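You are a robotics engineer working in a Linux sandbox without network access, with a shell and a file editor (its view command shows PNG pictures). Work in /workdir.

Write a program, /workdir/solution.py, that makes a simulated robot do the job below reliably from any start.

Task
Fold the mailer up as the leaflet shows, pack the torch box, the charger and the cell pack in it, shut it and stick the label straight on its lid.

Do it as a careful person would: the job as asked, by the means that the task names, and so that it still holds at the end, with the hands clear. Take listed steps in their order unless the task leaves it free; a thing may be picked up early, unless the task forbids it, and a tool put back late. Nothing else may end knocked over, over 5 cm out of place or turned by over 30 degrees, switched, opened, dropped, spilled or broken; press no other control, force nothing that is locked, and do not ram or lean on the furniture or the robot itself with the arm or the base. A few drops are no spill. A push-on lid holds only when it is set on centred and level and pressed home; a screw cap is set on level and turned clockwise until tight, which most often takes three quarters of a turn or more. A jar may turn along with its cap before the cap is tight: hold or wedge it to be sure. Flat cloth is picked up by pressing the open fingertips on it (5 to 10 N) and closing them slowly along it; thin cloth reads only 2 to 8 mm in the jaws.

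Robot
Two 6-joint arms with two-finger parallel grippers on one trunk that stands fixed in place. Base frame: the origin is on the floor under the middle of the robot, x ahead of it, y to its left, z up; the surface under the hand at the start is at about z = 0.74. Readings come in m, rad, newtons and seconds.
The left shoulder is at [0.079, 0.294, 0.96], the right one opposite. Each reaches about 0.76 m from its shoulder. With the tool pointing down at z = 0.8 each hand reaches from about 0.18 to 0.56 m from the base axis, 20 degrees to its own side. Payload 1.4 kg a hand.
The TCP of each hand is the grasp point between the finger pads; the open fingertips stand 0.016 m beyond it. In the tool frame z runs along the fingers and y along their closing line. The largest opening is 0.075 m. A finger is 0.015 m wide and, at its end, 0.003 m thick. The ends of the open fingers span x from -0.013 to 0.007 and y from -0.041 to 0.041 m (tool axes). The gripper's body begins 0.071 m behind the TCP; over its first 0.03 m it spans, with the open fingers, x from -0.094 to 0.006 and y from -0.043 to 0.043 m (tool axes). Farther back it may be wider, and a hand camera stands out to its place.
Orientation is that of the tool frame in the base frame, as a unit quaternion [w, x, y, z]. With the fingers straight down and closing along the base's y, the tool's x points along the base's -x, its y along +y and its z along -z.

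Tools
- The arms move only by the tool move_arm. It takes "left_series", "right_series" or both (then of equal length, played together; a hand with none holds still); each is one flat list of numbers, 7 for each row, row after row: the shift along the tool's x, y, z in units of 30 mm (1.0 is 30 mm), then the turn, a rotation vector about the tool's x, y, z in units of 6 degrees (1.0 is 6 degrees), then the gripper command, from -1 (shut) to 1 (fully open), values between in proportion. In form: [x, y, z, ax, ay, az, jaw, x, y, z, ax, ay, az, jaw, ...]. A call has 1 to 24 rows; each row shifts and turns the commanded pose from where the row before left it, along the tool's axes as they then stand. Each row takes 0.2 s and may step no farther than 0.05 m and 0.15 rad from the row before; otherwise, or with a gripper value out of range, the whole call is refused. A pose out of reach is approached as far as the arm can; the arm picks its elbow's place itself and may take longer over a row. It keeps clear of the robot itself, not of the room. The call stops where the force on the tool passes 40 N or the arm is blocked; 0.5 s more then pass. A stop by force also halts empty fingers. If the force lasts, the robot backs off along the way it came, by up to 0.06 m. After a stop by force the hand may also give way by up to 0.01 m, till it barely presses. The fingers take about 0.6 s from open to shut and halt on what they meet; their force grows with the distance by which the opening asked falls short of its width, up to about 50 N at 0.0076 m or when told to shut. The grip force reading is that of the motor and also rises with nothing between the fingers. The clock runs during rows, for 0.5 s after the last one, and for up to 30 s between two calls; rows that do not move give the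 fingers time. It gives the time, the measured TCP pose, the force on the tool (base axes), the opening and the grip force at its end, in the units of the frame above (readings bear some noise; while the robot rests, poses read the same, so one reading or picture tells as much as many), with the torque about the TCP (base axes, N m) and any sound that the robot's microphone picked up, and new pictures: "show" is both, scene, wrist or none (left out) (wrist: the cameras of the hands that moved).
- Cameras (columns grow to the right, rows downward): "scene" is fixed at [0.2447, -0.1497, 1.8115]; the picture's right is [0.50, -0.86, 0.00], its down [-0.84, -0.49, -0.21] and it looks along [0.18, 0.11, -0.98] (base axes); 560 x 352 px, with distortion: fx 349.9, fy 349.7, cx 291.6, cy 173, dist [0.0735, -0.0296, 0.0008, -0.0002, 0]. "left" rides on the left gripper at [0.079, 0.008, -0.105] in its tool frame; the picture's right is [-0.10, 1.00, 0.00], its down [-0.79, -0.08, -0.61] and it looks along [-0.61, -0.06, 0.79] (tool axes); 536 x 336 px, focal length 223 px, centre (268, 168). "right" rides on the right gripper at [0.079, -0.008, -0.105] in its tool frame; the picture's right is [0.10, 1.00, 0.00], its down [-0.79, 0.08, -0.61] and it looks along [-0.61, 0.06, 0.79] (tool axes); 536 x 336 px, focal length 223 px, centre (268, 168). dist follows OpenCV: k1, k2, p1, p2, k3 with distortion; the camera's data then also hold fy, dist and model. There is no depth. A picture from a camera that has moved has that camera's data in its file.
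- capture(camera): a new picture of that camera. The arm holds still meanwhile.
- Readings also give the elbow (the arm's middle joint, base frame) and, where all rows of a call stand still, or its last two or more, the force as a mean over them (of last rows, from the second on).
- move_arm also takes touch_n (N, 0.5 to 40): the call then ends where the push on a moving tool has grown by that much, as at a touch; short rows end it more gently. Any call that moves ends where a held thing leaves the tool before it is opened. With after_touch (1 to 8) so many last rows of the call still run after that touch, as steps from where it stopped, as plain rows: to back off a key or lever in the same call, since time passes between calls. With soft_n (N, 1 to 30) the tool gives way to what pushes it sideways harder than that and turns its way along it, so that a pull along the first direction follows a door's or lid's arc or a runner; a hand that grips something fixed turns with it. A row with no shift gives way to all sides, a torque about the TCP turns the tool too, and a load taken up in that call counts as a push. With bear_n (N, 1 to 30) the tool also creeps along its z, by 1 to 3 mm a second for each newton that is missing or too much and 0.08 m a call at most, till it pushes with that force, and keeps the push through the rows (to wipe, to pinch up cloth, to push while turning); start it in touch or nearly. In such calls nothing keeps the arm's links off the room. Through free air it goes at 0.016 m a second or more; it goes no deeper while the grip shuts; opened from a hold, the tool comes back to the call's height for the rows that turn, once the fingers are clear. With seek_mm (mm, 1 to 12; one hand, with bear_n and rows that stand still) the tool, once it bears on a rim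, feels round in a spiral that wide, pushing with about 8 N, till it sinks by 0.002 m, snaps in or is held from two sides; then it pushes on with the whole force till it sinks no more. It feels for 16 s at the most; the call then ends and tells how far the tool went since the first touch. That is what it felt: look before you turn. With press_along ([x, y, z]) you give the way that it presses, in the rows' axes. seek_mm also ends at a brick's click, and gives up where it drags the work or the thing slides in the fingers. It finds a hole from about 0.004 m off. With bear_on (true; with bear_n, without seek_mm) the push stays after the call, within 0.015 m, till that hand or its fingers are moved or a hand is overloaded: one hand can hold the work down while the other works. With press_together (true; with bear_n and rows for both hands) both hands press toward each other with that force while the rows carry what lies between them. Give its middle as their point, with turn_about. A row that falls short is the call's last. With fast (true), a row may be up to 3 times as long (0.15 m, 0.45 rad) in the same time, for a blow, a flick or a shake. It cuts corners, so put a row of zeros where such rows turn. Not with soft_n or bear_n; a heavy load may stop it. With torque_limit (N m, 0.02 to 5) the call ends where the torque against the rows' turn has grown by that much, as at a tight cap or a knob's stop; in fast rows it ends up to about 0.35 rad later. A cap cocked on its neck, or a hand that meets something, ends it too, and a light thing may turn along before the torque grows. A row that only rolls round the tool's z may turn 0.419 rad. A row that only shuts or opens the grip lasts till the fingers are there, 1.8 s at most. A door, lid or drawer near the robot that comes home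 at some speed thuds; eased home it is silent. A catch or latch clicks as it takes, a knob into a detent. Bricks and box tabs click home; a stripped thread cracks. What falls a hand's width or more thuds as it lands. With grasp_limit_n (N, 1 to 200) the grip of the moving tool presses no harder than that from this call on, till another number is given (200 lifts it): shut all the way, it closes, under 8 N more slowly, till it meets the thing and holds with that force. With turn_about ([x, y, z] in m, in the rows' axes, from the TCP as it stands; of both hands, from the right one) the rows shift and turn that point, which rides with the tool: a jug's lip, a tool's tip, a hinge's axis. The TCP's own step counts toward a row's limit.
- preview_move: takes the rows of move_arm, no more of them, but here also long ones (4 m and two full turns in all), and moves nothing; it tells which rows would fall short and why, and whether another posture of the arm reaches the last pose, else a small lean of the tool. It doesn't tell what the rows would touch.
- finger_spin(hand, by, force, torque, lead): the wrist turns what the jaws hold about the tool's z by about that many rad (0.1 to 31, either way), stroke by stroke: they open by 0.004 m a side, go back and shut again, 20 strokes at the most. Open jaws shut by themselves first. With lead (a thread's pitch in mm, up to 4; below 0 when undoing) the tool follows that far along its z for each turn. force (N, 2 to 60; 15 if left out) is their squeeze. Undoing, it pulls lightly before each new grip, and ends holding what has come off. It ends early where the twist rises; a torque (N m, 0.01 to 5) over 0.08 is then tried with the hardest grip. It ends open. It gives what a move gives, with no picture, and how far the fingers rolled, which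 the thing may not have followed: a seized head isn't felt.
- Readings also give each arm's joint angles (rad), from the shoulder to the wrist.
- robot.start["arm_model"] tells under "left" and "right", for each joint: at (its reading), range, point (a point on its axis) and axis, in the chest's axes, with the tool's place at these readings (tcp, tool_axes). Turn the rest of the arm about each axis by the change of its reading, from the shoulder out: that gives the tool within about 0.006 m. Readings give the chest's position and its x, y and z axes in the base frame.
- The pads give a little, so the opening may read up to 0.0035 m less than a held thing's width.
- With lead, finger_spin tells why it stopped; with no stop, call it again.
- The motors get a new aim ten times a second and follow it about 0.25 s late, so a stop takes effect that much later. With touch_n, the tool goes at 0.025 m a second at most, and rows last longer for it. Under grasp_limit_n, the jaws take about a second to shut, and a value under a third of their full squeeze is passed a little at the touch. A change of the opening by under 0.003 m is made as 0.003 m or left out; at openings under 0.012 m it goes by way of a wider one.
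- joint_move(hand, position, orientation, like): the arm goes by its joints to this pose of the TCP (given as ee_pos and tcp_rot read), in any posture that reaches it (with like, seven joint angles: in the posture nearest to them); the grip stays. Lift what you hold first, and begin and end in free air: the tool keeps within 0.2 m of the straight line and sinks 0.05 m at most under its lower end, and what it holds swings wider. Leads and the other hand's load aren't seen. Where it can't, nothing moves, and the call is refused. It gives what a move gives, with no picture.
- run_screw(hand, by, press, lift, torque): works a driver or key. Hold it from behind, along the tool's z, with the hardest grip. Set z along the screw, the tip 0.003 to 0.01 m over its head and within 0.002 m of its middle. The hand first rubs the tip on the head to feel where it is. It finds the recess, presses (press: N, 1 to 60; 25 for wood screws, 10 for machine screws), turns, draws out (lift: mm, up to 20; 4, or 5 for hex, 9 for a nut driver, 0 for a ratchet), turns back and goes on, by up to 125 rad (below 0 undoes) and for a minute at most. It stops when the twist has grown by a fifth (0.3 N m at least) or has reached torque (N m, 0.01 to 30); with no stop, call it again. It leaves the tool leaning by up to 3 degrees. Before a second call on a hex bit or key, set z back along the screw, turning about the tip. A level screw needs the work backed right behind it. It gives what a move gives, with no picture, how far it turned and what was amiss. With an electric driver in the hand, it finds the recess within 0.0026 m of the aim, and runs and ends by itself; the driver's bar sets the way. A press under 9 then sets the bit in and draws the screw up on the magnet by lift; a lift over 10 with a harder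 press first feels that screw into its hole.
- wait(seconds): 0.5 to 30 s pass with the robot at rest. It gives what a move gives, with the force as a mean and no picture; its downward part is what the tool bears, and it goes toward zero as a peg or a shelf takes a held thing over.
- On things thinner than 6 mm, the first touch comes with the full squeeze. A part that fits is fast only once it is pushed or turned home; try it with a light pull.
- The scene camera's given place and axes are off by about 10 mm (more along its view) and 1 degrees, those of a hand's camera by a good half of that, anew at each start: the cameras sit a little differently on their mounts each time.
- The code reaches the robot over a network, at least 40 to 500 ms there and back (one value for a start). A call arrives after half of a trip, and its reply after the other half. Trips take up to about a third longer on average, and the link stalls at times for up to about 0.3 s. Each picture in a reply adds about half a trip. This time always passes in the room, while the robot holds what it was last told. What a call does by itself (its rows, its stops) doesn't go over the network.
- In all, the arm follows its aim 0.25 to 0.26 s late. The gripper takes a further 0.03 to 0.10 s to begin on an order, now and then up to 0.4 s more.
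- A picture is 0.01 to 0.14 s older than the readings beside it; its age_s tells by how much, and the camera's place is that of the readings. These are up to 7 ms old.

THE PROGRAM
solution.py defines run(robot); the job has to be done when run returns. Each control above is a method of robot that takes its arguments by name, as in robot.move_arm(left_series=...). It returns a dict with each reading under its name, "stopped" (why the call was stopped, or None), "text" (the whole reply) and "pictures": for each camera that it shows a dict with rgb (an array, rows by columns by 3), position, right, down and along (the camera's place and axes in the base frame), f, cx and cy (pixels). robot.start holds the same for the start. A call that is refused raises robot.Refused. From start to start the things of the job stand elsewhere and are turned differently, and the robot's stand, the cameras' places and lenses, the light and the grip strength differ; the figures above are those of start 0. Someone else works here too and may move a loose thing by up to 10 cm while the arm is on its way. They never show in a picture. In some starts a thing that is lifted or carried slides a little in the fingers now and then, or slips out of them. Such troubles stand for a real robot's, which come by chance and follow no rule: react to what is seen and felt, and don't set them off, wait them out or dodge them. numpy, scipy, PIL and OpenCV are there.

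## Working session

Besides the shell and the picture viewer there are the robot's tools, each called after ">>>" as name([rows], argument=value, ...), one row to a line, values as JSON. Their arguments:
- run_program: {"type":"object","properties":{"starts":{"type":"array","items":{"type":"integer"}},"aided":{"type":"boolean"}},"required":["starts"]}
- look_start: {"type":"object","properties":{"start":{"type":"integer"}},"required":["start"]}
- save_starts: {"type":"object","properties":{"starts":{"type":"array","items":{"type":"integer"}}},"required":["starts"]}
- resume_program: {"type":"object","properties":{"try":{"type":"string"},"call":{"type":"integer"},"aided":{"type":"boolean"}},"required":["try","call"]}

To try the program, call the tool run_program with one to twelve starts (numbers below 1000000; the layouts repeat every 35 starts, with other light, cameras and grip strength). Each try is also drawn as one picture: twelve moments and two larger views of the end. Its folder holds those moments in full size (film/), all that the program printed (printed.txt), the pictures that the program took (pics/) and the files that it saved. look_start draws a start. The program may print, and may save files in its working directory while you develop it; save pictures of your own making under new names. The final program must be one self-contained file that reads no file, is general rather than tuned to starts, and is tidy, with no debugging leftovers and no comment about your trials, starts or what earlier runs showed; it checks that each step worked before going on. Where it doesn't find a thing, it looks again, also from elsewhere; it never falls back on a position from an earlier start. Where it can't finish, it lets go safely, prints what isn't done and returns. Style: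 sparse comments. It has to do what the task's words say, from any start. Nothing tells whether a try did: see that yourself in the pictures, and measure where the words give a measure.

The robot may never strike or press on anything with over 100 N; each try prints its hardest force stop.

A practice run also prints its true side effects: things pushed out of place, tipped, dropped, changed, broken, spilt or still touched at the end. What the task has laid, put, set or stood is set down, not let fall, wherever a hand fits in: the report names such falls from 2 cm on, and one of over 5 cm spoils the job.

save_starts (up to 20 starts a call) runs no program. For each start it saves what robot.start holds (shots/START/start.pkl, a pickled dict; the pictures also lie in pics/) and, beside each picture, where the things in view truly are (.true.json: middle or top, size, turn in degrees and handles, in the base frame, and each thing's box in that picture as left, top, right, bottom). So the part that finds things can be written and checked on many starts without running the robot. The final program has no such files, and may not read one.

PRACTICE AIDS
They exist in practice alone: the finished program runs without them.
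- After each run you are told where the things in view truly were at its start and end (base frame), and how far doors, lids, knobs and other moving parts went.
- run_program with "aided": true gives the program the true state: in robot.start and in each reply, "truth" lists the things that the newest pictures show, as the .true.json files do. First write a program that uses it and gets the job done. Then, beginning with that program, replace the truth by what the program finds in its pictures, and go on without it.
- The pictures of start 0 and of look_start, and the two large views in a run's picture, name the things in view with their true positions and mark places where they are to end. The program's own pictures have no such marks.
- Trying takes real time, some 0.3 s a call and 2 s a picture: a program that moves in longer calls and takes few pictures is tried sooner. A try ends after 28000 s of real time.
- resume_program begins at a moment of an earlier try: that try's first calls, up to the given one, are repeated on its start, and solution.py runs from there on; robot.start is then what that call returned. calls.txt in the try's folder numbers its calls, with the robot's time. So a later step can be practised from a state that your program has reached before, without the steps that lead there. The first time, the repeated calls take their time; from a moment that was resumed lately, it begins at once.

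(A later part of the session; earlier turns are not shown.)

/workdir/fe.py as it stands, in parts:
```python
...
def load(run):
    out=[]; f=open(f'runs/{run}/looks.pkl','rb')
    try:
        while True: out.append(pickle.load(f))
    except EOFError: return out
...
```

View /workdir/runs/120_start66/film.png

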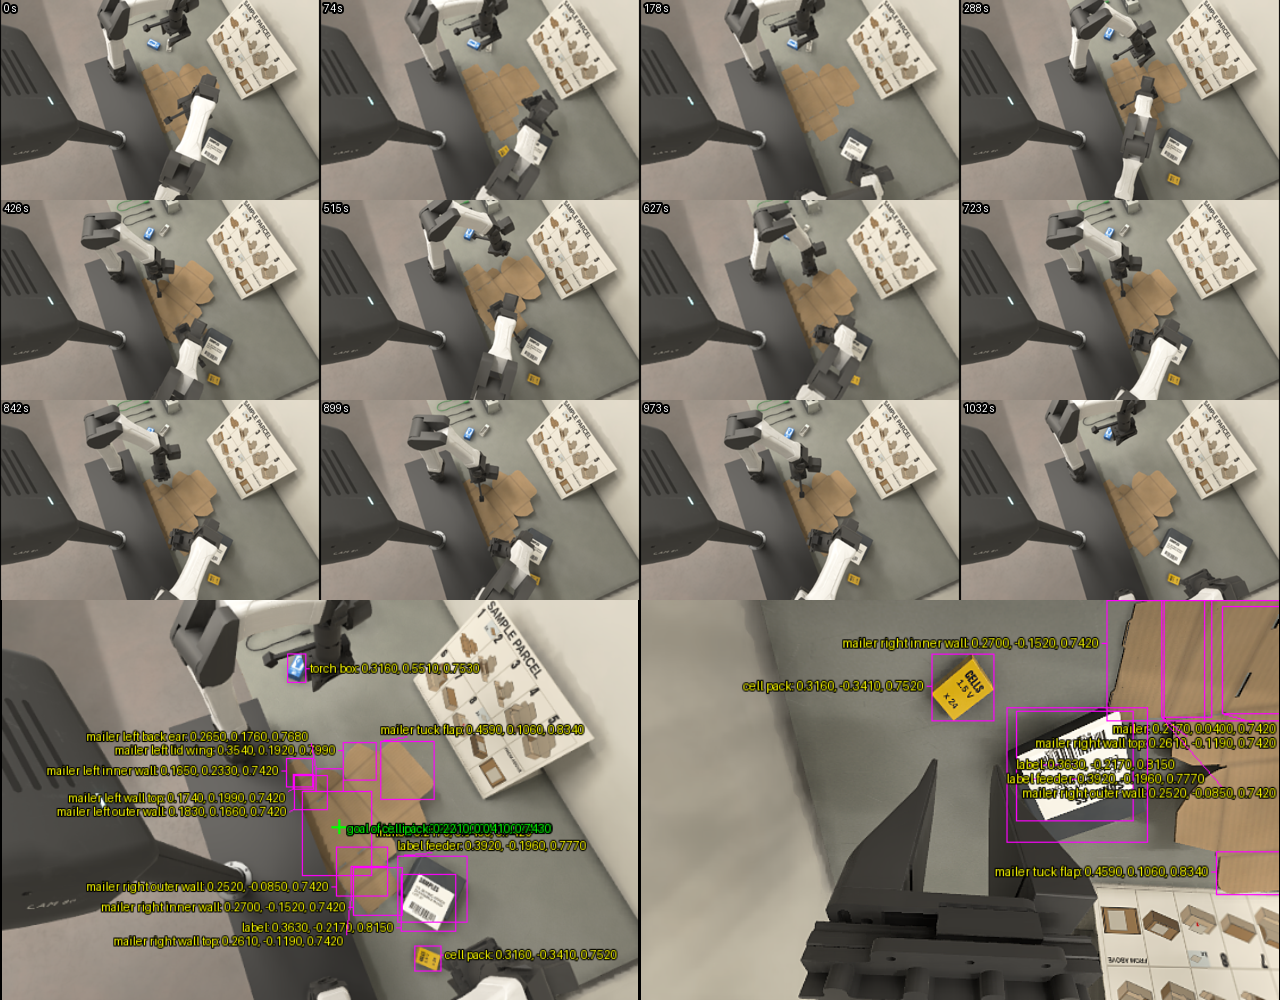

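```bash
cd /workdir; sed -n 1,260p job.py
```

```text
# The hand's lean along a back ear's way round its hinge, with the back wall at 55 and at 90 degrees.
EAR_ANGLES = (-18, 25, 70, 105, 140, 180)
EAR_TURNS = vec([(63, 15, -63), (35, 49, -61), (39, 59, -35), (33, 56, -8), (26, 45, 11), (26, 42, 32)],
                [(84, 14, -59), (48, 39, -50), (62, 52, -39), (43, 55, 2), (21, 42, 23), (11, 16, 44)])

# Rolling a side flap: the hand's swing and lean, its opening, the outer fingertip (mm), and its push inward and down (N).
ROLL = [(62, 40, 70, -135, 16, 36, 0, 0), (62, 40, 70, -100, 16, 38, 4, 0), (45, 43, 62, -100, 17, 38, 4, 4), (25, 47, 55, -100, 19, 35, 4, 6),
        (10, 50, 48, -100, 22, 28, 3, 8), (0, 50, 38, -100, 24, 22, 2, 9), (0, 50, 27, -100, 24, 21, 1, 7)]
ON_EARS = 0.55 * TIP + 0.45 * PALM
SAG = rad(11)


def sprung(side):
    """A side flap's hinges when it has been rolled in and has sprung open again."""
    return {side + 'o': 52, side + 't': 41, side + 'i': 70}


class Job(Sites):
    backed, stuck_at = False, None

    def until(self, what, done, step, tries=3):
        for _ in range(tries):
            if done():
                return
            step()
        if not done():
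            raise Stuck('could not ' + what)

    def land(self, hand, u, v, turn, finger=0):
        self.go(hand, self.at(hand, u, v, 16, turn, finger), step=0.02)
        self.go(hand, self.at(hand, u, v, -8, turn, finger), step=0.005, rest=1)
        return self.tip(hand, finger)[2]

    def pin(self, hand, u, v, turn, force=20):
        """Presses the blank on the table with a fingertip; true if it bears."""
        self.land(hand, u, v, turn)
        self.go(hand, self.pushing(hand, self.pose(hand), -EZ * force), step=0.012, tries=0)
        self.say('pin', hand)  #d
        if spread(self.cmd[hand], self.pose(hand)) < 0.015:
            self.unpin(hand)
            return False
        return True

    def unpin(self, hand, rise=0.04):
        self.go(hand, [raised(self.pose(hand), 0.003), raised(self.pose(hand), rise)], step=0.02)

    def on_panel(self, name, u, v, z=1.5, **angles):
        """Where a point of the flat blank now is (mm)."""
        return apply(fold({**self.angle, **angles})[name], vec(u, v, z) / 1000) * 1000

    def lift_ear(self):
        """Drags the left back ear up by its edge."""
        turn, finger, v = (90, 15, -12), 35, 85
        at = lambda u, z: self.at(L, u, v, z, turn, finger)
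        z = self.land(L, -165, v, turn, finger)
        self.go(L, [at(-165, z - 3), at(-121, z - 3)], step=0.008)
        self.go(L, [at(-117, z + 20), at(-105, z + 45)])
        self.go(L, at(-175, z + 45), step=0.02)
        self.look(['scene', L], 3, eLB=(15, 10), B=(0, 2))
        self.say('ear', L, z)  #d

    def raise_back(self):
        """Turns the back wall up a little by its ear, and presses the ear flat again."""
        pin = (-25, 25, (90, 22, -15))
        self.travel_both((self.at(L, -165, 85, 50, (90, 15, -12), 35), 0.07), (self.at(R, *pin[:2], 50, pin[2]), 0))
        if not (self.unmoved() and self.pin(R, *pin)):
            return
        self.until('lift an ear', lambda: self.angle['eLB'] > 12, self.lift_ear, 4)
        turn, finger, v = (90, -8, -42), 20, 92
        self.go(L, (self.at(L, -190, v, 40, turn, finger), 0.04))
        z = self.land(L, -172, v, turn, finger)
        self.go(L, [self.at(L, u, v, z + 1, turn, finger) for u in (-165, -116)], step=0.008)
        G = self.at(L, -104, v, z + 12, turn)
        self.go(L, (G, 0), step=0.004, rest=3, grasp_limit_n=30)
        self.say('grip', L, z)  #d
        swing = lambda a: self.M @ fold({'B': a})['B'] @ inv(self.M) @ G
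        self.go(L, [swing(a) for a in (15, 30, 45, 60, 45, 25)], step=0.008, turn=0.08)
        self.go(L, [(swing(25), 0.02), swing(25), swing(25) @ frame(-EZ * 0.07)], step=0.015)
        self.say('swung')  #d
        press = lambda v, z: self.at(L, -138, v, z, (90, 5, -20))
        self.go(L, [(press(74, 65), 0), press(74, 35)])
        self.go(L, press(77, 4), step=0.008, rest=1)
        self.say('flat', L)  #d
        self.go(L, [press(76, 40), press(85, 80)])
        self.unpin(R)
        self.look(B=(16, 8), eLB=(5, 8))
        self.say('raised')  #d

    def behind_lid(self, a, force=0, out=0):
        """A finger behind the lid, on its way round the back wall's hinge."""
        s, c, r = np.sin(rad(a)), np.cos(rad(a)), np.interp(a, [50, 100], [135, 112])
        turn = (90, np.interp(a, [0, 60], [20, 0]), np.interp(a, [25, 60], [-55, -70]))
        return self.at(L, np.interp(a, [0, 60], [-80, -58]) - out, 61.5 + r * c, r * s + 3, turn, 0, (0, -force * s, force * c))

    def leave_lid(self, *angles):
        exits = [T for T in (self.behind_lid(angles[-1], out=out) for out in (125, 100, 70, 40)) if self.reach(L, T) > 0.004]
        self.go(L, [self.behind_lid(a) for a in angles] + exits[:1], step=0.025)

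    def fold_back(self):
        """Gets a finger under the lid and lays the back wall well over."""
        turn, first = (0, -7, 36), max(1, self.angle['B'] - 30)
        v = next((v for v in (-42, -36, -30) if self.reach(R, forcing(R, self.at(R, -50, v, 0, turn), -EZ * 20, TIP)) > 0.004), -24)
        self.travel_both((raised(self.behind_lid(first, out=110), 0.04), 0), (self.at(R, -50, v, 50, turn), 0))
        if not (self.unmoved() and self.pin(R, -50, v, turn)):
            return
        self.go(L, [self.behind_lid(first + 6, out=95), self.behind_lid(first, out=80), self.behind_lid(first)], step=0.01)
        self.say('in', L)  #d
        self.go(L, [self.behind_lid(a, a / 40 * (a > 50)) for a in (10, 20, 30, 45, 60, 75, 90, 105, 120, 135) if a > first], step=0.02, rest=1)
        self.say(135, L)  #d
        _, v, z = self.tip(L)
        self.leave_lid(*(a for a in (120, 100, 80, 60) if a < deg(np.arctan2(z, v - 61.5))), 45)
        self.unpin(R)
        self.look(shift=10, B=(65, 10), lid=(5, 6), tuck=(0, 4), eLB=(5, 6), eRB=(0, 3), wL=(5, 6))
        self.say('back')  #d

    def tip_over(self):
        """Lays the mailer on its back."""
        B = self.angle['B']

        def lid(a, before=5, u=-20):
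            s, c = np.sin(rad(a)), np.cos(rad(a))
            return self.at(L, u, 61.5 + 140 * c - before * s, 140 * s + before * c, (90, 42, 0))
        self.stand_off(R)
        self.travel(L, lid(B, 70, -40), 0)
        self.go(L, lid(B, 20))
        self.go(L, [lid(a) for a in (B - 15, B - 30, 20)], step=0.012)
        self.go(L, [self.at(L, -30, 160, 190, (90, 42, 0)), self.at(L, -220, 100, 230, (70, 30, 0))], step=0.04)
        self.look(shift=10, floor=(B - 6, 8), B=(B - 6, 8), lid=(0, 4))
        self.say('over')  #d

    def on_front(self, hand, bend=90, tilt=0, back=0):
        """The hand on the front wall; steeper than a slanting wall where the trunk is in its way."""
        slant, place = 90 - tilt - bend, self.on_panel('F', -62, -95.5, floor=tilt, F=bend)
        offers = [self.at(hand, *place, (0, 27, slant - steep)) @ frame(-EZ * back) for steep in range(0, 45, 7) if steep <= max(slant, 0)]
        return max(offers, key=lambda T: min(self.reach(hand, T), 0.004))

    def fold_front(self):
        """Takes the front wall of the mailer that lies on its back, and brings it down upright."""
        self.until('tip the mailer over', lambda: self.angle['floor'] > 25, self.tip_over)
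        t, F, B = (self.angle[k] for k in ('floor', 'F', 'B'))
        self.stand_off(L)
        self.travel(R, self.on_front(R, F, t, 0.07), 0.075)
        self.go(R, self.on_front(R, F, t), step=0.025)
        self.go(R, (self.on_front(R, F, t), 0), rest=4, grasp_limit_n=30)
        self.say('grip', R)  #d
        if not self.holds(R, 0.003, 0.002):
            self.go(R, [(self.on_front(R, F, t), 0.075)] * 3 + [self.on_front(R, F, t, 0.07)])
            self.look(shift=15, otherwise={'floor': 0}, floor=(t, 15), B=(B, 8))
            return
        way, start = [], self.M
        for s in (0.2, 0.4, 0.6, 0.8, 1):
            self.M = blend(start, self.sites['left ears'], s * s)
            way.append(self.on_front(R, F + s * (90 - F), t * (1 - s) ** 1.7))
        way += [self.on_front(R, a) for a in (100, 110, 120, 128) if self.reach(R, self.on_front(R, a)) > 0.004]
        self.go(R, way, step=0.02, rest=1)
        self.say('over', len(way), R)  #d
        self.go(R, [*way[:4:-1], self.on_front(R, 80), self.on_front(R)], step=0.02)
        self.settle(R, self.on_front(R))
        self.say('down', R)  #d
        self.holder, self.grip = R, inv(self.M) @ self.on_front(R)
        self.follow()
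        self.look(shift=8, otherwise={}, F=(90, 3), B=(B, 8), floor=(0, 2))
        self.take_hold(R)

    def hold_front(self, hand):
        """Takes the upright front wall, over from the other hand if that holds it."""
        self.travel(hand, self.on_front(hand, back=0.07), 0.04)
        if not (self.holder or self.unmoved()):
            return
        self.go(hand, self.on_front(hand), step=0.02)
        self.settle(hand, self.on_front(hand), 1)
        self.go(hand, (self.cmd[hand], 0), rest=4, grasp_limit_n=30)
        self.say('taken', hand)  #d
        if not self.holds(hand, 0.003, 0.002):
            self.let_go(hand, 0.04, 0.07)
            self.look()
            return
        if self.holder:
            self.let_go(self.holder, 0.03, 0.07)
        self.take_hold(hand)

    def take_hold(self, hand):
        self.holder, self.grip = hand, inv(self.M) @ self.pose(hand)

    def follow(self):
        """The held mailer is where the hand has got to."""
        T = self.M @ self.grip
        D = self.pose(self.holder) @ inv(T)
        self.M = frame((apply(D, T[:3, 3]) - T[:3, 3]) * [1, 1, 0]) @ about(T[:3, 3], EZ * rotvec(D[:3, :3])[2]) @ self.M

    def carry(self, stage):
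        """Slides the held mailer to a stage's site."""
        goal, hand = self.sites[stage], self.holder
        for near in (0.012, 0.025):
            if spread(self.M, goal) > near:
                if spread(self.M, goal) > 0.04:
                    self.stand_off(OTHER[hand])
                self.go(hand, [raised(blend(self.M, goal, s) @ self.grip, 0.002) for s in (0.25, 0.5, 0.75, 1)], step=0.02)
                self.settle(hand, goal @ self.grip)
                self.follow()
                self.look(shift=12)
                self.say('carried', goal, hand)  #d
                self.take_hold(hand)

    def hold_side(self, hand, v=-8, z=25, lean=32):
        at = lambda z: self.at(hand, -95, v, z, (90, lean, 0))
        while lean > 10 and min(self.reach(hand, at(z)), self.reach(hand, at(95))) < 0.002:
            lean -= 7
        self.travel(hand, at(95), 0.034)
        if self.holder or self.unmoved():
            self.go(hand, at(z), step=0.02)
            self.go(hand, (at(z), 0), rest=6, grasp_limit_n=30)
            self.say('hold', hand)  #d
            if self.holds(hand, 0.0095, 0.004):
                self.take_hold(hand)
            else:
                self.let_go(hand, 0.034)
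                self.look()

    def steady(self, hand, *grip):
        """Makes this hand the one that holds the box, by its side wall."""
        before = self.holder
        self.until('take hold of a side wall', lambda: self.holder == hand, lambda: self.hold_side(hand, *grip))
        if before == OTHER[hand]:
            self.let_go(before, 0.03)

    def bracing(self, level, force):
        """The holder's command against a push on the box (N, in the mailer's frame)."""
        return self.pushing(self.holder, level, -self.M[:3, :3] @ force)

    def let_go(self, hand, jaw=0.04, back=0):
        T = self.pose(hand)
        self.go(hand, [T, (T, jaw), T, T, T @ frame(-EZ * back) if back else raised(T, 0.075)], step=0.025)
        if self.holder == hand:
            self.holder = None

    def round_ear(self, hand, wall, psi, rho=None):
        """A finger on an ear that stands at the angle psi."""
        v, rho = (np.interp(psi, [30, 110], [87, 80]), rho or 42) if wall == 'B' else (-91.5, rho or 38)
        turn = (0, 32, np.interp(psi, [0, 90], [10, 0]))
        if wall == 'B':
            turns = EAR_TURNS[0] + (EAR_TURNS[1] - EAR_TURNS[0]) * np.clip((self.angle['B'] - 55) / 35, 0, 1)
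            turn = [np.interp(psi, EAR_ANGLES, column) for column in turns.T]
        u, v, z = self.on_panel(wall, -95 - rho * np.cos(rad(psi)), v, 1.5 + rho * np.sin(rad(psi)))
        offers = [self.at(hand, u, v + max(0, 15 - z), max(z, 15), turn + vec(swing, 0, 0)) for swing in (0, 8, 16, 24)]
        return max(offers, key=lambda T: min(self.reach(hand, T), 0.012))

    def fold_ear(self, hand, wall):
        name, wing = f'e{hand[0].upper()}{wall}', 'w' + hand[0].upper()
        way = lambda *a: self.round_ear(hand, wall, *a)
        first = max(self.angle[name] - 22, -18) if wall == 'B' else self.angle[name] - 30
        if wall == 'B':
            self.travel(hand, raised(way(first + 8, 100), 0.02), 0)
            self.go(hand, way(first + 4, 78), step=0.01)
            self.settle(hand, way(first + 4, 78), 1)
            self.go(hand, self.cmd[hand] @ inv(way(first + 4, 78)) @ way(first), step=0.01)
            self.say('behind', hand)  #d
        else:
```

```bash
cd /workdir; cat > ver.py <<'E'
import sys,glob,re
from PIL import Image,ImageDraw
run=sys.argv[1]; starts=sys.argv[2].split(',')
rows=[]
for s in starts:
    d=f'runs/{run}_start{s}'
    f=sorted(glob.glob(d+'/film/*.png'))
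    ims=[Image.open(p).convert('RGB') for p in (f[6],f[7],f[-1])]
    rows.append((s,ims))
w,h=rows[0][1][0].size
print(w,h)
W=Image.new('RGB',(3*w,len(rows)*h))
for i,(s,ims) in enumerate(rows):
    for j,im in enumerate(ims):
        W.paste(im,(j*w,i*h))
    ImageDraw.Draw(W).text((5,i*h+5),s,fill='red')
W.save(sys.argv[3])
E
python ver.py 120 35,37,40,43 v/a.png; ls runs/120_start35/pics | sed -n '200,260p' | tr '\n' ' '; cat runs/120_start35/pics/$(ls runs/120_start35/pics | grep scene.json | head -1)
```

```text
640 400
349_right.png 351_left.json 351_left.png 353_left.json 353_left.png 360_scene.json 360_scene.png 361_left.json 361_left.png 362_right.json 362_right.png 368_scene.json 368_scene.png 369_left.json 369_left.png 370_right.json 370_right.png 373_left.json 373_left.png 375_left.json 375_left.png 383_scene.json 383_scene.png 384_left.json 384_left.png 385_right.json 385_right.png 394_scene.json 394_scene.png 395_left.json 395_left.png 396_right.json 396_right.png 398_right.json 398_right.png 400_right.json 400_right.png 407_scene.json 407_scene.png 408_left.json 408_left.png 409_right.json 409_right.png 418_scene.json 418_scene.png 419_left.json 419_left.png 420_right.json 420_right.png 425_scene.json 425_scene.png 426_left.json 426_left.png 427_right.json 427_right.png 433_scene.json 433_scene.png 434_left.json 434_left.png 435_right.json 435_right.png {"position": [0.0602, -0.356, 2.0837], "right": [0.6469, -0.7626, 0.0], "down": [-0.7178, -0.6089, -0.3377], "along": [0.2575, 0.2185, -0.9413], "f": 435.7, "cx": 291.6, "cy": 173.0, "fy": 435.5, "dist": [0.0735, -0.0296, 0.0008, -0.0002, 0], "model": "radial", "age_s": 0.133}
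```

```bash
cd /workdir; cat sites.py; sed -n '/def erect/,$p' job.py; grep -n "def back_step" -A22 job.py
```

```text
WALLS = {'F': 90, 'B': 42}
OPEN_BOX = {'F': 90, 'B': 90, **{side + panel: 90 for side in 'LR' for panel in 'oti'}}
# The blank may turn this far about the finger that pins it while its back wall is folded.
SWERVE = about(vec(0.05, -0.042, 0), -EZ * 0.2)
# Pairs of notches that cage the flat blank between two fingertips: each tip's place (mm) and its way out.
NOTCHES = [[(s * u, v, s * 0.7, 0.7), (-s * 156.5, -68, -s * 0.7, -0.7)] for u, v in ((156.5, 68), (87.5, 245)) for s in (1, -1)]
NOTCHES.append([(s * 104, 127.8, s * 1.5, 0.55) for s in (1, -1)])
HOLD_FRONT, HOLD_SIDE = [(-62, -61, 36, (0, 27, 0)), (-100, -61, 110, (0, 27, 0))], [(-95, -8, 25, (90, 32, 0))]
HOLD_EARS = [(-95, 30, 85, (90, 53, 0)), (-95, 50, 100, (90, 0, 0)), (-130, -6, -32, (90, 42, 7))]
AT_EARS = [(-194, 92, 35, (58, 21, -63)), (-178, 94, 15, (59, 20, -63)), (-134, 65, 30, (37, 47, -61)), (-128, -80, 42, (0, 32, 10)), (-128, -80, 92, (0, 32, 10))]
AT_SIDE = [(-153, -90, -65, (86, 25, 11)), (-265, 16, 14, (90, 25, -58)), (-190, 16, 22, (90, 25, -62)),
           (-75, 24, -8, (90, 46, 0)), (-95, 24, 90, (90, 50, 0))]
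AT_WINGS = [(-80, 20, 146, (102, 30, 0)), (-149, 62, 189, (0, 30, 0)), (-146, 54, 135, (0, 57, 0)), (-97, -34, 36, (90, 46, 0)), (-37, 0, 110, (90, 35, 0))]
AT_LID = [(-37, 62, 239, (0, 47, 0)), (-19, 104, 176, (6, 51, 80)), (6, 60, 234, (0, 59, -8)), (40, 34, 90, (90, 5, -28))]
# Each stage: where the mailer would best lie, its hinges, and the left and right hands' most telling poses.
STAGES = {
    'flat': ((0.38, 0.05), {}, [(-175, 92, 53, (90, -8, -42)), (-190, 92, 10, (90, -8, -42)), (-59, -41, 57, (90, 0, -68)),
                                (-30, 160, 190, (90, 42, 0)), (-175, 196, 10, (90, 20, -55))],
             [(-63, -78, -47, (0, -6, 25)), (-25, 25, 30, (90, 22, -15)), (-90, -55, 190, (0, 27, 34))]),
    'left ears': ((0.39, 0.03), WALLS, AT_EARS + HOLD_FRONT, HOLD_FRONT + [(-62, -42, 28, (0, 27, -35))]),
    'right ears': ((0.39, 0.05), WALLS, HOLD_FRONT, AT_EARS),
    'left side': ((0.45, 0.05), {**WALLS, 'B': 90}, AT_SIDE + HOLD_FRONT, HOLD_EARS),
    'right side': ((0.45, 0.08), {**WALLS, 'B': 90, 'Lo': 90, 'Lt': 90, 'Li': 90}, HOLD_SIDE, AT_SIDE),
    'packing': ((0.42, 0.01), OPEN_BOX, AT_WINGS + AT_LID, AT_WINGS + [(-45, 70, 35, (90, 4, -38)), (-10, -62, 120, (0, 10, 68))])}
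LABELLING = ((0.42, 0.01), {**OPEN_BOX, 'lid': 90, 'tuck': 90}, [(-116, 0, 40, (90, 15, -32)), AT_LID[-1]], [(-116, 0, 40, (90, 15, -32))])


def card_balls(M, angles):
    """Small balls all over the card."""
    out = []
    for T, corners in zip(frames(M, angles), CORNERS):
        low, high = corners.min(0), corners.max(0)
        us, vs = (np.linspace(low[k], high[k], int((high[k] - low[k]) / 0.025) + 2) for k in (0, 1))
        out.append(apply(T, [[u, v, 0] for u in us for v in vs]))
    return np.pad(np.vstack(out), ((0, 0), (0, 1)))


def least(cost, starts, steps):
    runs = [minimize(cost, x, method='Nelder-Mead', options=dict(initial_simplex=np.vstack([x, x + np.diag(steps)]), maxfev=90)) for x in starts]
    return min(runs, key=lambda run: run.fun).x


class Sites(Hands):
    """Plans where the mailer lies at each stage, and gets it there."""

    def crowding(self, card, arms=NOTHING):
        """How badly the card and the arms come up against what cannot be moved."""
        balls = np.vstack([card, arms])
        gaps = [block_gap(balls, self.things['feeder'], SIZE['feeder']).min() - 0.01, self.foot - (balls[:, 0] + balls[:, 3]).max() + 0.008,
                card[:, 0].min() - 0.16, (balls[:, 1] - balls[:, 3]).min() - self.wall]
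        return sum(max(0, 0.02 - g) + 15 * max(0, 0.01 - g) for g in gaps)

    def site(self, stage, margin=lambda M: 1):
        """The best place for a stage, and the balls that the card and the arms fill there; `margin` is one more to be kept."""
        home, angles, *specs = STAGES.get(stage, LABELLING)
        poses = [(hand, inv(self.M) @ self.at(hand, *spec)) for hand, some in zip(HANDS, specs) for spec in some]
        card = card_balls(np.eye(4), angles)
        if stage == 'flat':
            card = np.vstack([card, card_balls(SWERVE, angles)])

        def filled(M):
            return placed(M, card), np.vstack([body(hand, M @ T, 0.05) for hand, T in poses])

        def cost(p):
            M = flat(*p)
            reach = np.array([self.reach(hand, M @ T) for hand, T in poses] + [margin(M)])
            strain = np.maximum(0.022 - reach, 0).sum() + 5 * np.maximum(0.004 - reach, 0).sum()
            return strain + self.crowding(*filled(M)) + 0.4 * (((p - [*home, -np.pi / 2]) * [1.5, 1, 0.3]) ** 2).sum()
        grid = [vec(home[0] + x, y, rad(yaw)) for x in (0, -0.035) for y in np.arange(-0.06, 0.3, 0.04) for yaw in (-104, -90, -78)]
        p = least(cost, sorted(grid, key=cost)[:3], [0.015, 0.02, -0.08])
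        self.say('site', stage, flat(*p), cost(p), min(self.reach(hand, flat(*p) @ T) for hand, T in poses), self.crowding(*filled(flat(*p))), margin(flat(*p)))  #d
        return flat(*p), np.vstack(filled(flat(*p)))

    def strokes(self, goal):
        """The flat blank's places on its way to the goal."""
        turn = wrap(heading(goal) - heading(self.M))
        count, card, way = int(abs(turn) / 0.7) + 1, card_balls(np.eye(4), {}), [self.M]
        for k in range(1, count):
            def place(p):
                return flat(*p, heading(self.M) + turn * k / count) @ frame(-EY * 0.06)

            def cost(p):
                swept = [place(p), blend(way[-1], place(p), 0.5), blend(place(p), goal, 0.5 if k == count - 1 else 0)]
                return sum(self.crowding(placed(M, card)) for M in swept) + 0.4 * norm(p - [0.44, 0.06]) ** 2
            way.append(place(least(cost, [apply(way[-1], EY * 0.06)[:2]], [0.02, 0.03])))
        return way[1:] + [goal]

    def plan(self, last_margin):
        """Chooses the sites and clears the items out of them."""
        self.sites, keep_out = {}, []
        for stage in STAGES:
            self.sites[stage], balls = self.site(stage, last_margin) if stage == 'packing' else self.site(stage)
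            keep_out.append(balls)
        way = [self.M] + self.strokes(self.sites['flat'])
        keep_out += [card_balls(blend(A, B, s), {}) for A, B in zip(way, way[1:]) for s in (0.25, 0.5, 0.75, 1)]
        self.keep_out = np.vstack(keep_out)
        for name in sorted(ITEMS, key=lambda name: self.things[name][0, 3]):
            self.park(name, self.keep_out[self.keep_out[:, 2] - self.keep_out[:, 3] < TABLE + 0.05])

    def in_notch(self, M, notch, turn, z=0, out=0):
        u, v, du, dv = notch
        return frame(apply(M, vec(u + out * du, v + out * dv, z) / 1000) - turn @ TIP, turn)

    def caging(self, places, notches):
        """The margin with which the hands can follow two notches through some places, and each hand's notch and turn."""
        notches = sorted(notches, key=lambda notch: -apply(places[1], vec(*notch[:2], 0) / 1000)[1])
        plan, margins = {}, []
        for hand, notch in zip(HANDS, notches):
            x, y, _ = apply(places[1], vec(*notch[:2], 0) / 1000) - shoulder(hand)
            best = (-9, None)
            for k, (off, lean) in enumerate((off, lean) for off in (0, -45, 45, -90, 90) for lean in (20, 32, 44)):
                turn = ori(deg(np.arctan2(y, x)) + off * SIDE[hand], lean)
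                if best[0] < 0.025 - 3e-4 * k:
                    poses = [self.in_notch(M, notch, turn, z) for M in places for z in (0, 50)]
                    best = max(best, (min(self.fits(hand, poses, 0), 0.025) - 3e-4 * k, turn), key=lambda b: b[0])
            plan[hand] = notch, best[1]
            margins.append(best[0])
        margins += [gap(*(body(h, self.in_notch(M, *plan[h])) for h in HANDS)) - 0.03 for M in places]
        return min(margins), plan

    def stroke(self, goal):
        end, offers = self.strokes(goal)[0], []
        pairs = NOTCHES[:2] if self.angle['B'] > 10 else NOTCHES
        for share in (1, 0.7, 0.45, 0.25):
            places = [blend(self.M, end, share * s) for s in (0, 0.5, 1)]
            offers += [(*self.caging(places, notches), places[2]) for notches in pairs]
            best = max(offers, key=lambda offer: offer[0] - 0.006 * (offer[1][L][0] in NOTCHES[-1]))
            if best[0] > 0.008:
                break
        self.say('stroke', share, best[0], best[2])  #d
        return best[1:]

    def shove(self, plan, end):
        """Leads the fingertips along the table in short steps; one that lags pushes harder, one that lifts bears down."""
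        def lead(M):
            self.move(**{h: self.pushing(h, frame(apply(M, place[h]) - plan[h][1] @ TIP, plan[h][1]), M[:3, :3] @ push[h]) for h in HANDS}, step=0.008)
            return {h: apply(inv(M) @ self.pose(h), TIP) for h in HANDS}
        start, done = self.M, 0
        place = {h: vec(*plan[h][0][:2], 0) / 1000 for h in HANDS}
        push = {h: -2 * unit([*plan[h][0][2:], 0]) - 2 * EZ for h in HANDS}
        place = lead(start)
        self.say('caged', *[place[h] * 1000 - [*plan[h][0][:2], 0] for h in HANDS])  #d
        ways = {h: apply(inv(start) @ blend(start, end, 0.1), place[h]) - place[h] for h in HANDS}
        count = int(10 * max(map(norm, ways.values())) / 0.016) + 1
        for h in HANDS:
            push[h] += 2 * ways[h] / (norm(ways[h]) + 0.001)
        worst = 0
        for _ in range(count + 8):
            done = min(done + (worst < 0.014), count)
            self.M = blend(start, end, done / count)
            lags = {h: place[h] - tip for h, tip in lead(self.M).items()}
            worst = max(norm(lag[:2]) for lag in lags.values())
            self.say('lag', done, count, *[a for h in HANDS for a in (lags[h] * 1000, push[h])])  #d
            if done == count and worst < 0.007 or self.stopped:
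                break
            for h, lag in lags.items():
                along = push[h][:2] + 120 * lag[:2]
                down = -push[h][2] + (1 if lag[2] < -0.0018 else -0.5 * (norm(lag[:2]) > 0.01))
                push[h] = vec(*along / max(1, norm(along) / 9), -np.clip(down, 0.8, 5))

    def slide(self, goal):
        """Slides the flat blank toward the goal, between two fingertips that stand in notches of its outline."""
        plan, end = self.stroke(goal)
        beside = lambda z: {h: self.in_notch(self.M, *plan[h], z, 9) for h in HANDS}
        self.travel_both(*[(T, 0) for T in beside(50).values()])
        if not self.unmoved():
            return
        self.move(**beside(14), step=0.02)
        self.move(**beside(-7), step=0.005)
        self.shove(plan, end)
        self.move(**{h: [raised(self.pose(h), z) for z in (0.002, 0.015, 0.09)] for h in HANDS}, step=0.02)
        if self.look(shift=12) < 0.5:
            for hand in HANDS:
                self.stand_off(hand)
            self.find_blank()
        self.say('slid', end, self.M)  #d

    def nudge(self, goal):
        """Slides the shut box to the goal, between two fingertips."""
        def ease(hand, turn):
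            T = self.at(hand, -116, 0, 40, turn)
            return min(self.fits(hand, [T, raised(T, 0.06), goal @ inv(self.M) @ T], 0), 0.02)

        def beside(hand, out, z=40, force=0):
            return self.at(hand, -102 - out, 0, z, turns[hand], 0, (force, 0, 0))
        turns = {h: max(((back, lean, -32) for back in (90, 110) for lean in (15, 0, 30, 45)), key=lambda turn: ease(h, turn)) for h in HANDS}
        self.approach(left=lambda: (beside(L, 14, 100), 0), right=lambda: (beside(R, 14, 100), 0))
        self.move(**{h: [beside(h, 14), beside(h, 0), beside(h, 0, force=6)] for h in HANDS}, step=0.01)
        start = self.M
        for share in (0.25, 0.5, 0.75, 1):
            self.M = blend(start, goal, share)
            self.move(**{h: beside(h, 0, force=6) for h in HANDS}, step=0.01)
        self.move(**{h: [beside(h, 0), beside(h, 14), beside(h, 20, 110)] for h in HANDS}, step=0.012)
        for hand in HANDS:
            self.stand_off(hand)
        self.look(shift=15)
        self.say('nudged', start, goal, self.M, turns)  #d

    def unmoved(self):
        """Whether the mailer still lies where the hands were sent to."""
        before = self.M
        self.look()
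        return spread(before, self.M) < 0.015

    def approach(self, left=None, right=None):
        """Brings the hands up to the mailer, and anew if it was moved meanwhile."""
        for _ in range(4):
            for hand, goal in zip(HANDS, (left, right)):
                if goal:
                    self.travel(hand, *goal())
            if self.unmoved():
                return
        raise Stuck('the mailer does not stay in its place')
    def erect(self):
        self.until('fold up the back wall', lambda: self.angle['B'] > 50, self.back_step, 20)
        self.mark('back')  #d
        self.until('fold up the front wall', lambda: self.holder == R, self.fold_front)
        self.mark('front')  #d
        self.fold_ears(L)
        self.until('take over the front wall', lambda: self.holder == L, lambda: self.hold_front(L))
        self.carry('right ears')
        self.fold_ears(R)
        self.mark('ears')  #d
        self.carry('left side')
        self.until('set the back wall upright', lambda: self.holder == R, self.hold_ears, 5)
        self.mark('upright')  #d
        self.lock_side(L)
        self.mark('left')  #d
        self.steady(L)
        self.carry('right side')
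        self.lock_side(R)
        self.mark('right')  #d
444:    def back_step(self):
445-        begun = self.angle['B'] > 10
446-        if spread(self.M, self.sites['flat']) > (0.045 if begun else 0.018):
447-            self.slide(self.sites['flat'])
448-        elif begun:
449-            self.fold_back()
450-        else:
451-            self.raise_back()
452-
453-    def erect(self):
454-        self.until('fold up the back wall', lambda: self.angle['B'] > 50, self.back_step, 20)
455-        self.mark('back')  #d
456-        self.until('fold up the front wall', lambda: self.holder == R, self.fold_front)
457-        self.mark('front')  #d
458-        self.fold_ears(L)
459-        self.until('take over the front wall', lambda: self.holder == L, lambda: self.hold_front(L))
460-        self.carry('right ears')
461-        self.fold_ears(R)
462-        self.mark('ears')  #d
463-        self.carry('left side')
464-        self.until('set the back wall upright', lambda: self.holder == R, self.hold_ears, 5)
465-        self.mark('upright')  #d
466-        self.lock_side(L)
```

```bash
cd /workdir; cat > ver.py <<'E'
import sys,glob,json
import numpy as np, cv2
from PIL import Image,ImageDraw
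run=sys.argv[1]; starts=sys.argv[2].split(',')
def crop(p):
    c=json.load(open(p[:-4]+'.json')); im=np.array(Image.open(p).convert('RGB'))
    d=np.array([0.41,0.04,0.77])-c['position']
    x=c['cx']+c['f']*(d@c['right'])/(d@c['along']); y=c['cy']+c['f']*(d@c['down'])/(d@c['along'])
    r=int(c['f']*0.17/(d@c['along']))
    im=np.pad(im,((r,r),(r,r),(0,0)))
    return cv2.resize(im[int(y):int(y)+2*r,int(x):int(x)+2*r],(250,250),interpolation=cv2.INTER_CUBIC)
def score(im):
    h=cv2.cvtColor(im[60:190,60:190],cv2.COLOR_RGB2HSV).astype(int)
    yel=((h[...,0]>19)&(h[...,0]<35)&(h[...,1]>165)&(h[...,2]>90)).sum()
    blu=((h[...,0]>95)&(h[...,0]<120)&(h[...,1]>110)&(h[...,2]>60)).sum()
    return min(yel,blu*1.5)
cols=3
W=Image.new('RGB',(cols*510,((len(starts)+cols-1)//cols)*254))
for i,s in enumerate(starts):
    f=sorted(glob.glob(f'runs/{run}_start{s}/pics/*_scene.png'))
    ims=[crop(p) for p in f]
    k=max(range(len(f)//2,len(f)),key=lambda k:score(ims[k]))
    x,y=(i%cols)*510,(i//cols)*254
    W.paste(Image.fromarray(ims[k]),(x,y)); W.paste(Image.fromarray(ims[-1]),(x+250,y))
    ImageDraw.Draw(W).text((x+4,y+4),s+' '+f[k].split('/')[-1],fill='red')
W.save(sys.argv[3])
E
python ver.py 120 35,37,40,43,46,49,52,56,60,69,127 v/a.png
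```

```text
(no output)
```

View /workdir/v/a.png

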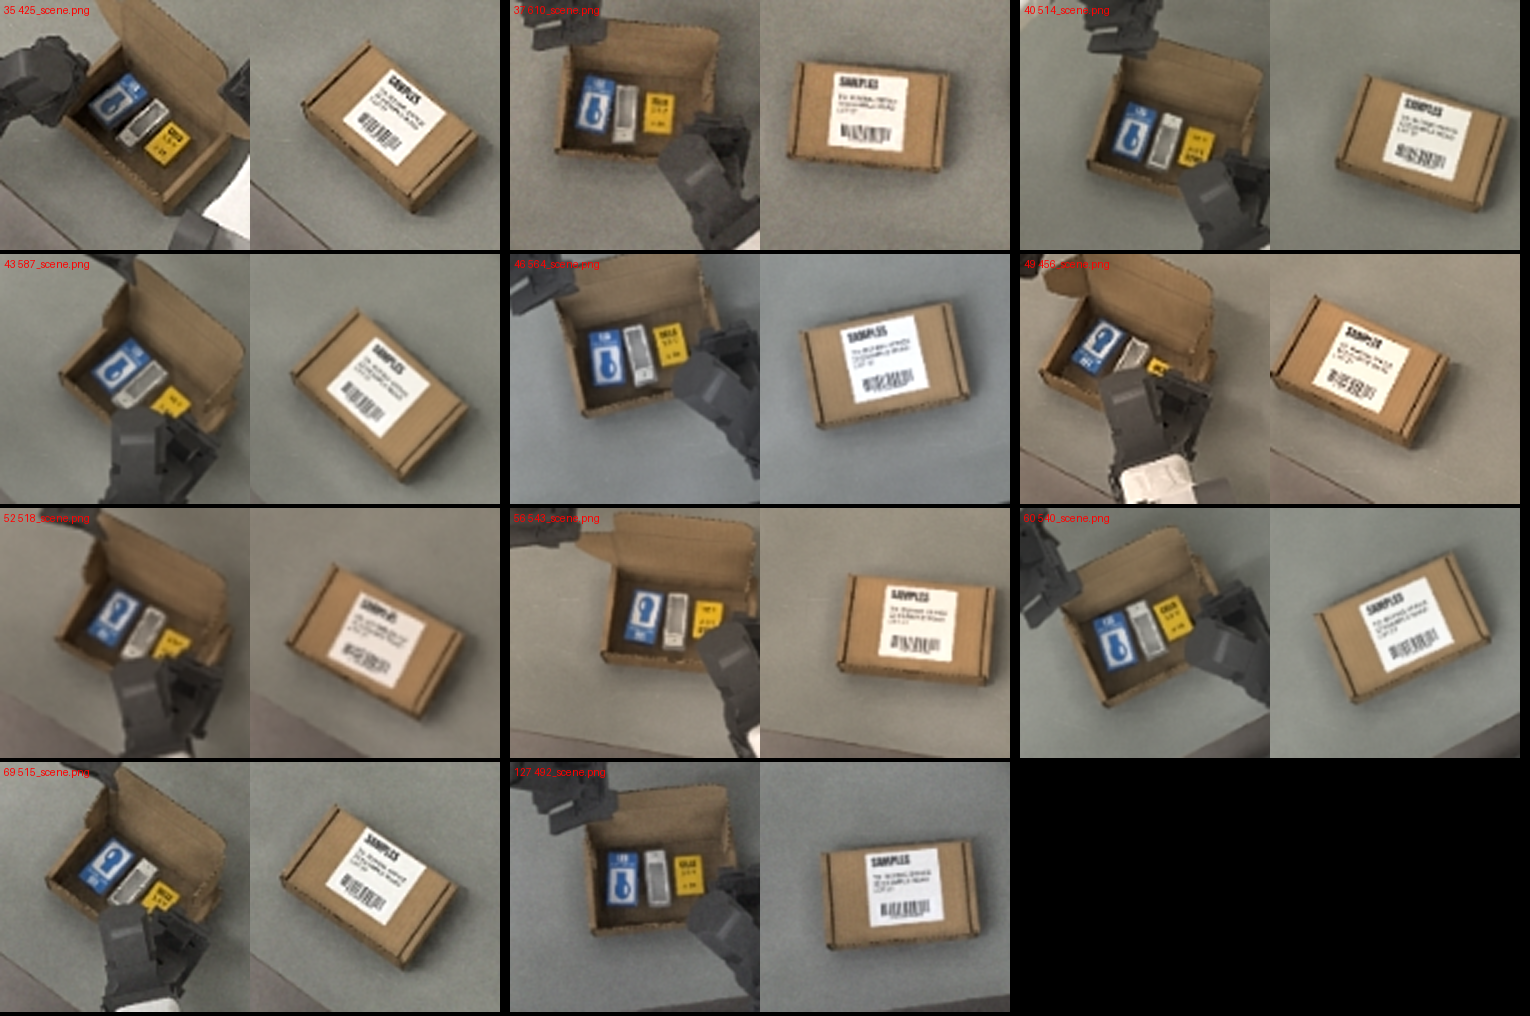

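```bash
cd /workdir; cat > m66.py <<'E'
import sys,glob,json
import numpy as np, cv2
from PIL import Image,ImageDraw
d=sys.argv[1]; a,b=int(sys.argv[2]),int(sys.argv[3])
T={int(l.split()[0]):l.split()[1] for l in open(d+'/calls.txt')}
f=[p for p in sorted(glob.glob(d+'/pics/*_scene.png')) if a<=int(p.split('/')[-1][:3])<=b]
def crop(p):
    c=json.load(open(p[:-4]+'.json')); im=np.array(Image.open(p).convert('RGB'))
    q=np.array([0.36,0.03,0.75])-c['position']
    x=c['cx']+c['f']*(q@c['right'])/(q@c['along']); y=c['cy']+c['f']*(q@c['down'])/(q@c['along'])
    r=int(c['f']*0.33/(q@c['along']))
    im=np.pad(im,((r,r),(r,r),(0,0)))
    return cv2.resize(im[int(y):int(y)+2*r,int(x):int(x)+2*r],(300,300),interpolation=cv2.INTER_CUBIC)
cols=5
W=Image.new('RGB',(cols*300,((len(f)+cols-1)//cols)*300))
for i,p in enumerate(f):
    x,y=(i%cols)*300,(i//cols)*300
    W.paste(Image.fromarray(crop(p)),(x,y)); n=int(p.split('/')[-1][:3])
    ImageDraw.Draw(W).text((x+4,y+4),f'{n} {T.get(n)}',fill='red')
W.save(sys.argv[4]); print([p.split('/')[-1][:3] for p in f])
E
ls runs/120_start66/pics | grep scene.png | tr '\n' ' '; python m66.py runs/120_start66 60 330 v/a.png; ls -d runs/*_start31
```

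```text
000_scene.png 003_scene.png 039_scene.png 072_scene.png 076_scene.png 080_scene.png 103_scene.png 123_scene.png 143_scene.png 150_scene.png 163_scene.png 170_scene.png 181_scene.png 188_scene.png 203_scene.png 210_scene.png 223_scene.png 233_scene.png 250_scene.png 255_scene.png 265_scene.png 272_scene.png 293_scene.png 300_scene.png 317_scene.png 323_scene.png 343_scene.png 350_scene.png 364_scene.png 371_scene.png 384_scene.png 394_scene.png 423_scene.png 433_scene.png 463_scene.png 471_scene.png 500_scene.png 509_scene.png 534_scene.png 542_scene.png 563_scene.png 572_scene.png 602_scene.png 612_scene.png 641_scene.png 650_scene.png 678_scene.png 687_scene.png 716_scene.png 727_scene.png 752_scene.png ['072', '076', '080', '103', '123', '143', '150', '163', '170', '181', '188', '203', '210', '223', '233', '250', '255', '265', '272', '293', '300', '317', '323']
runs/099_start31
runs/104_start31
runs/105_start31
runs/111_start31
```

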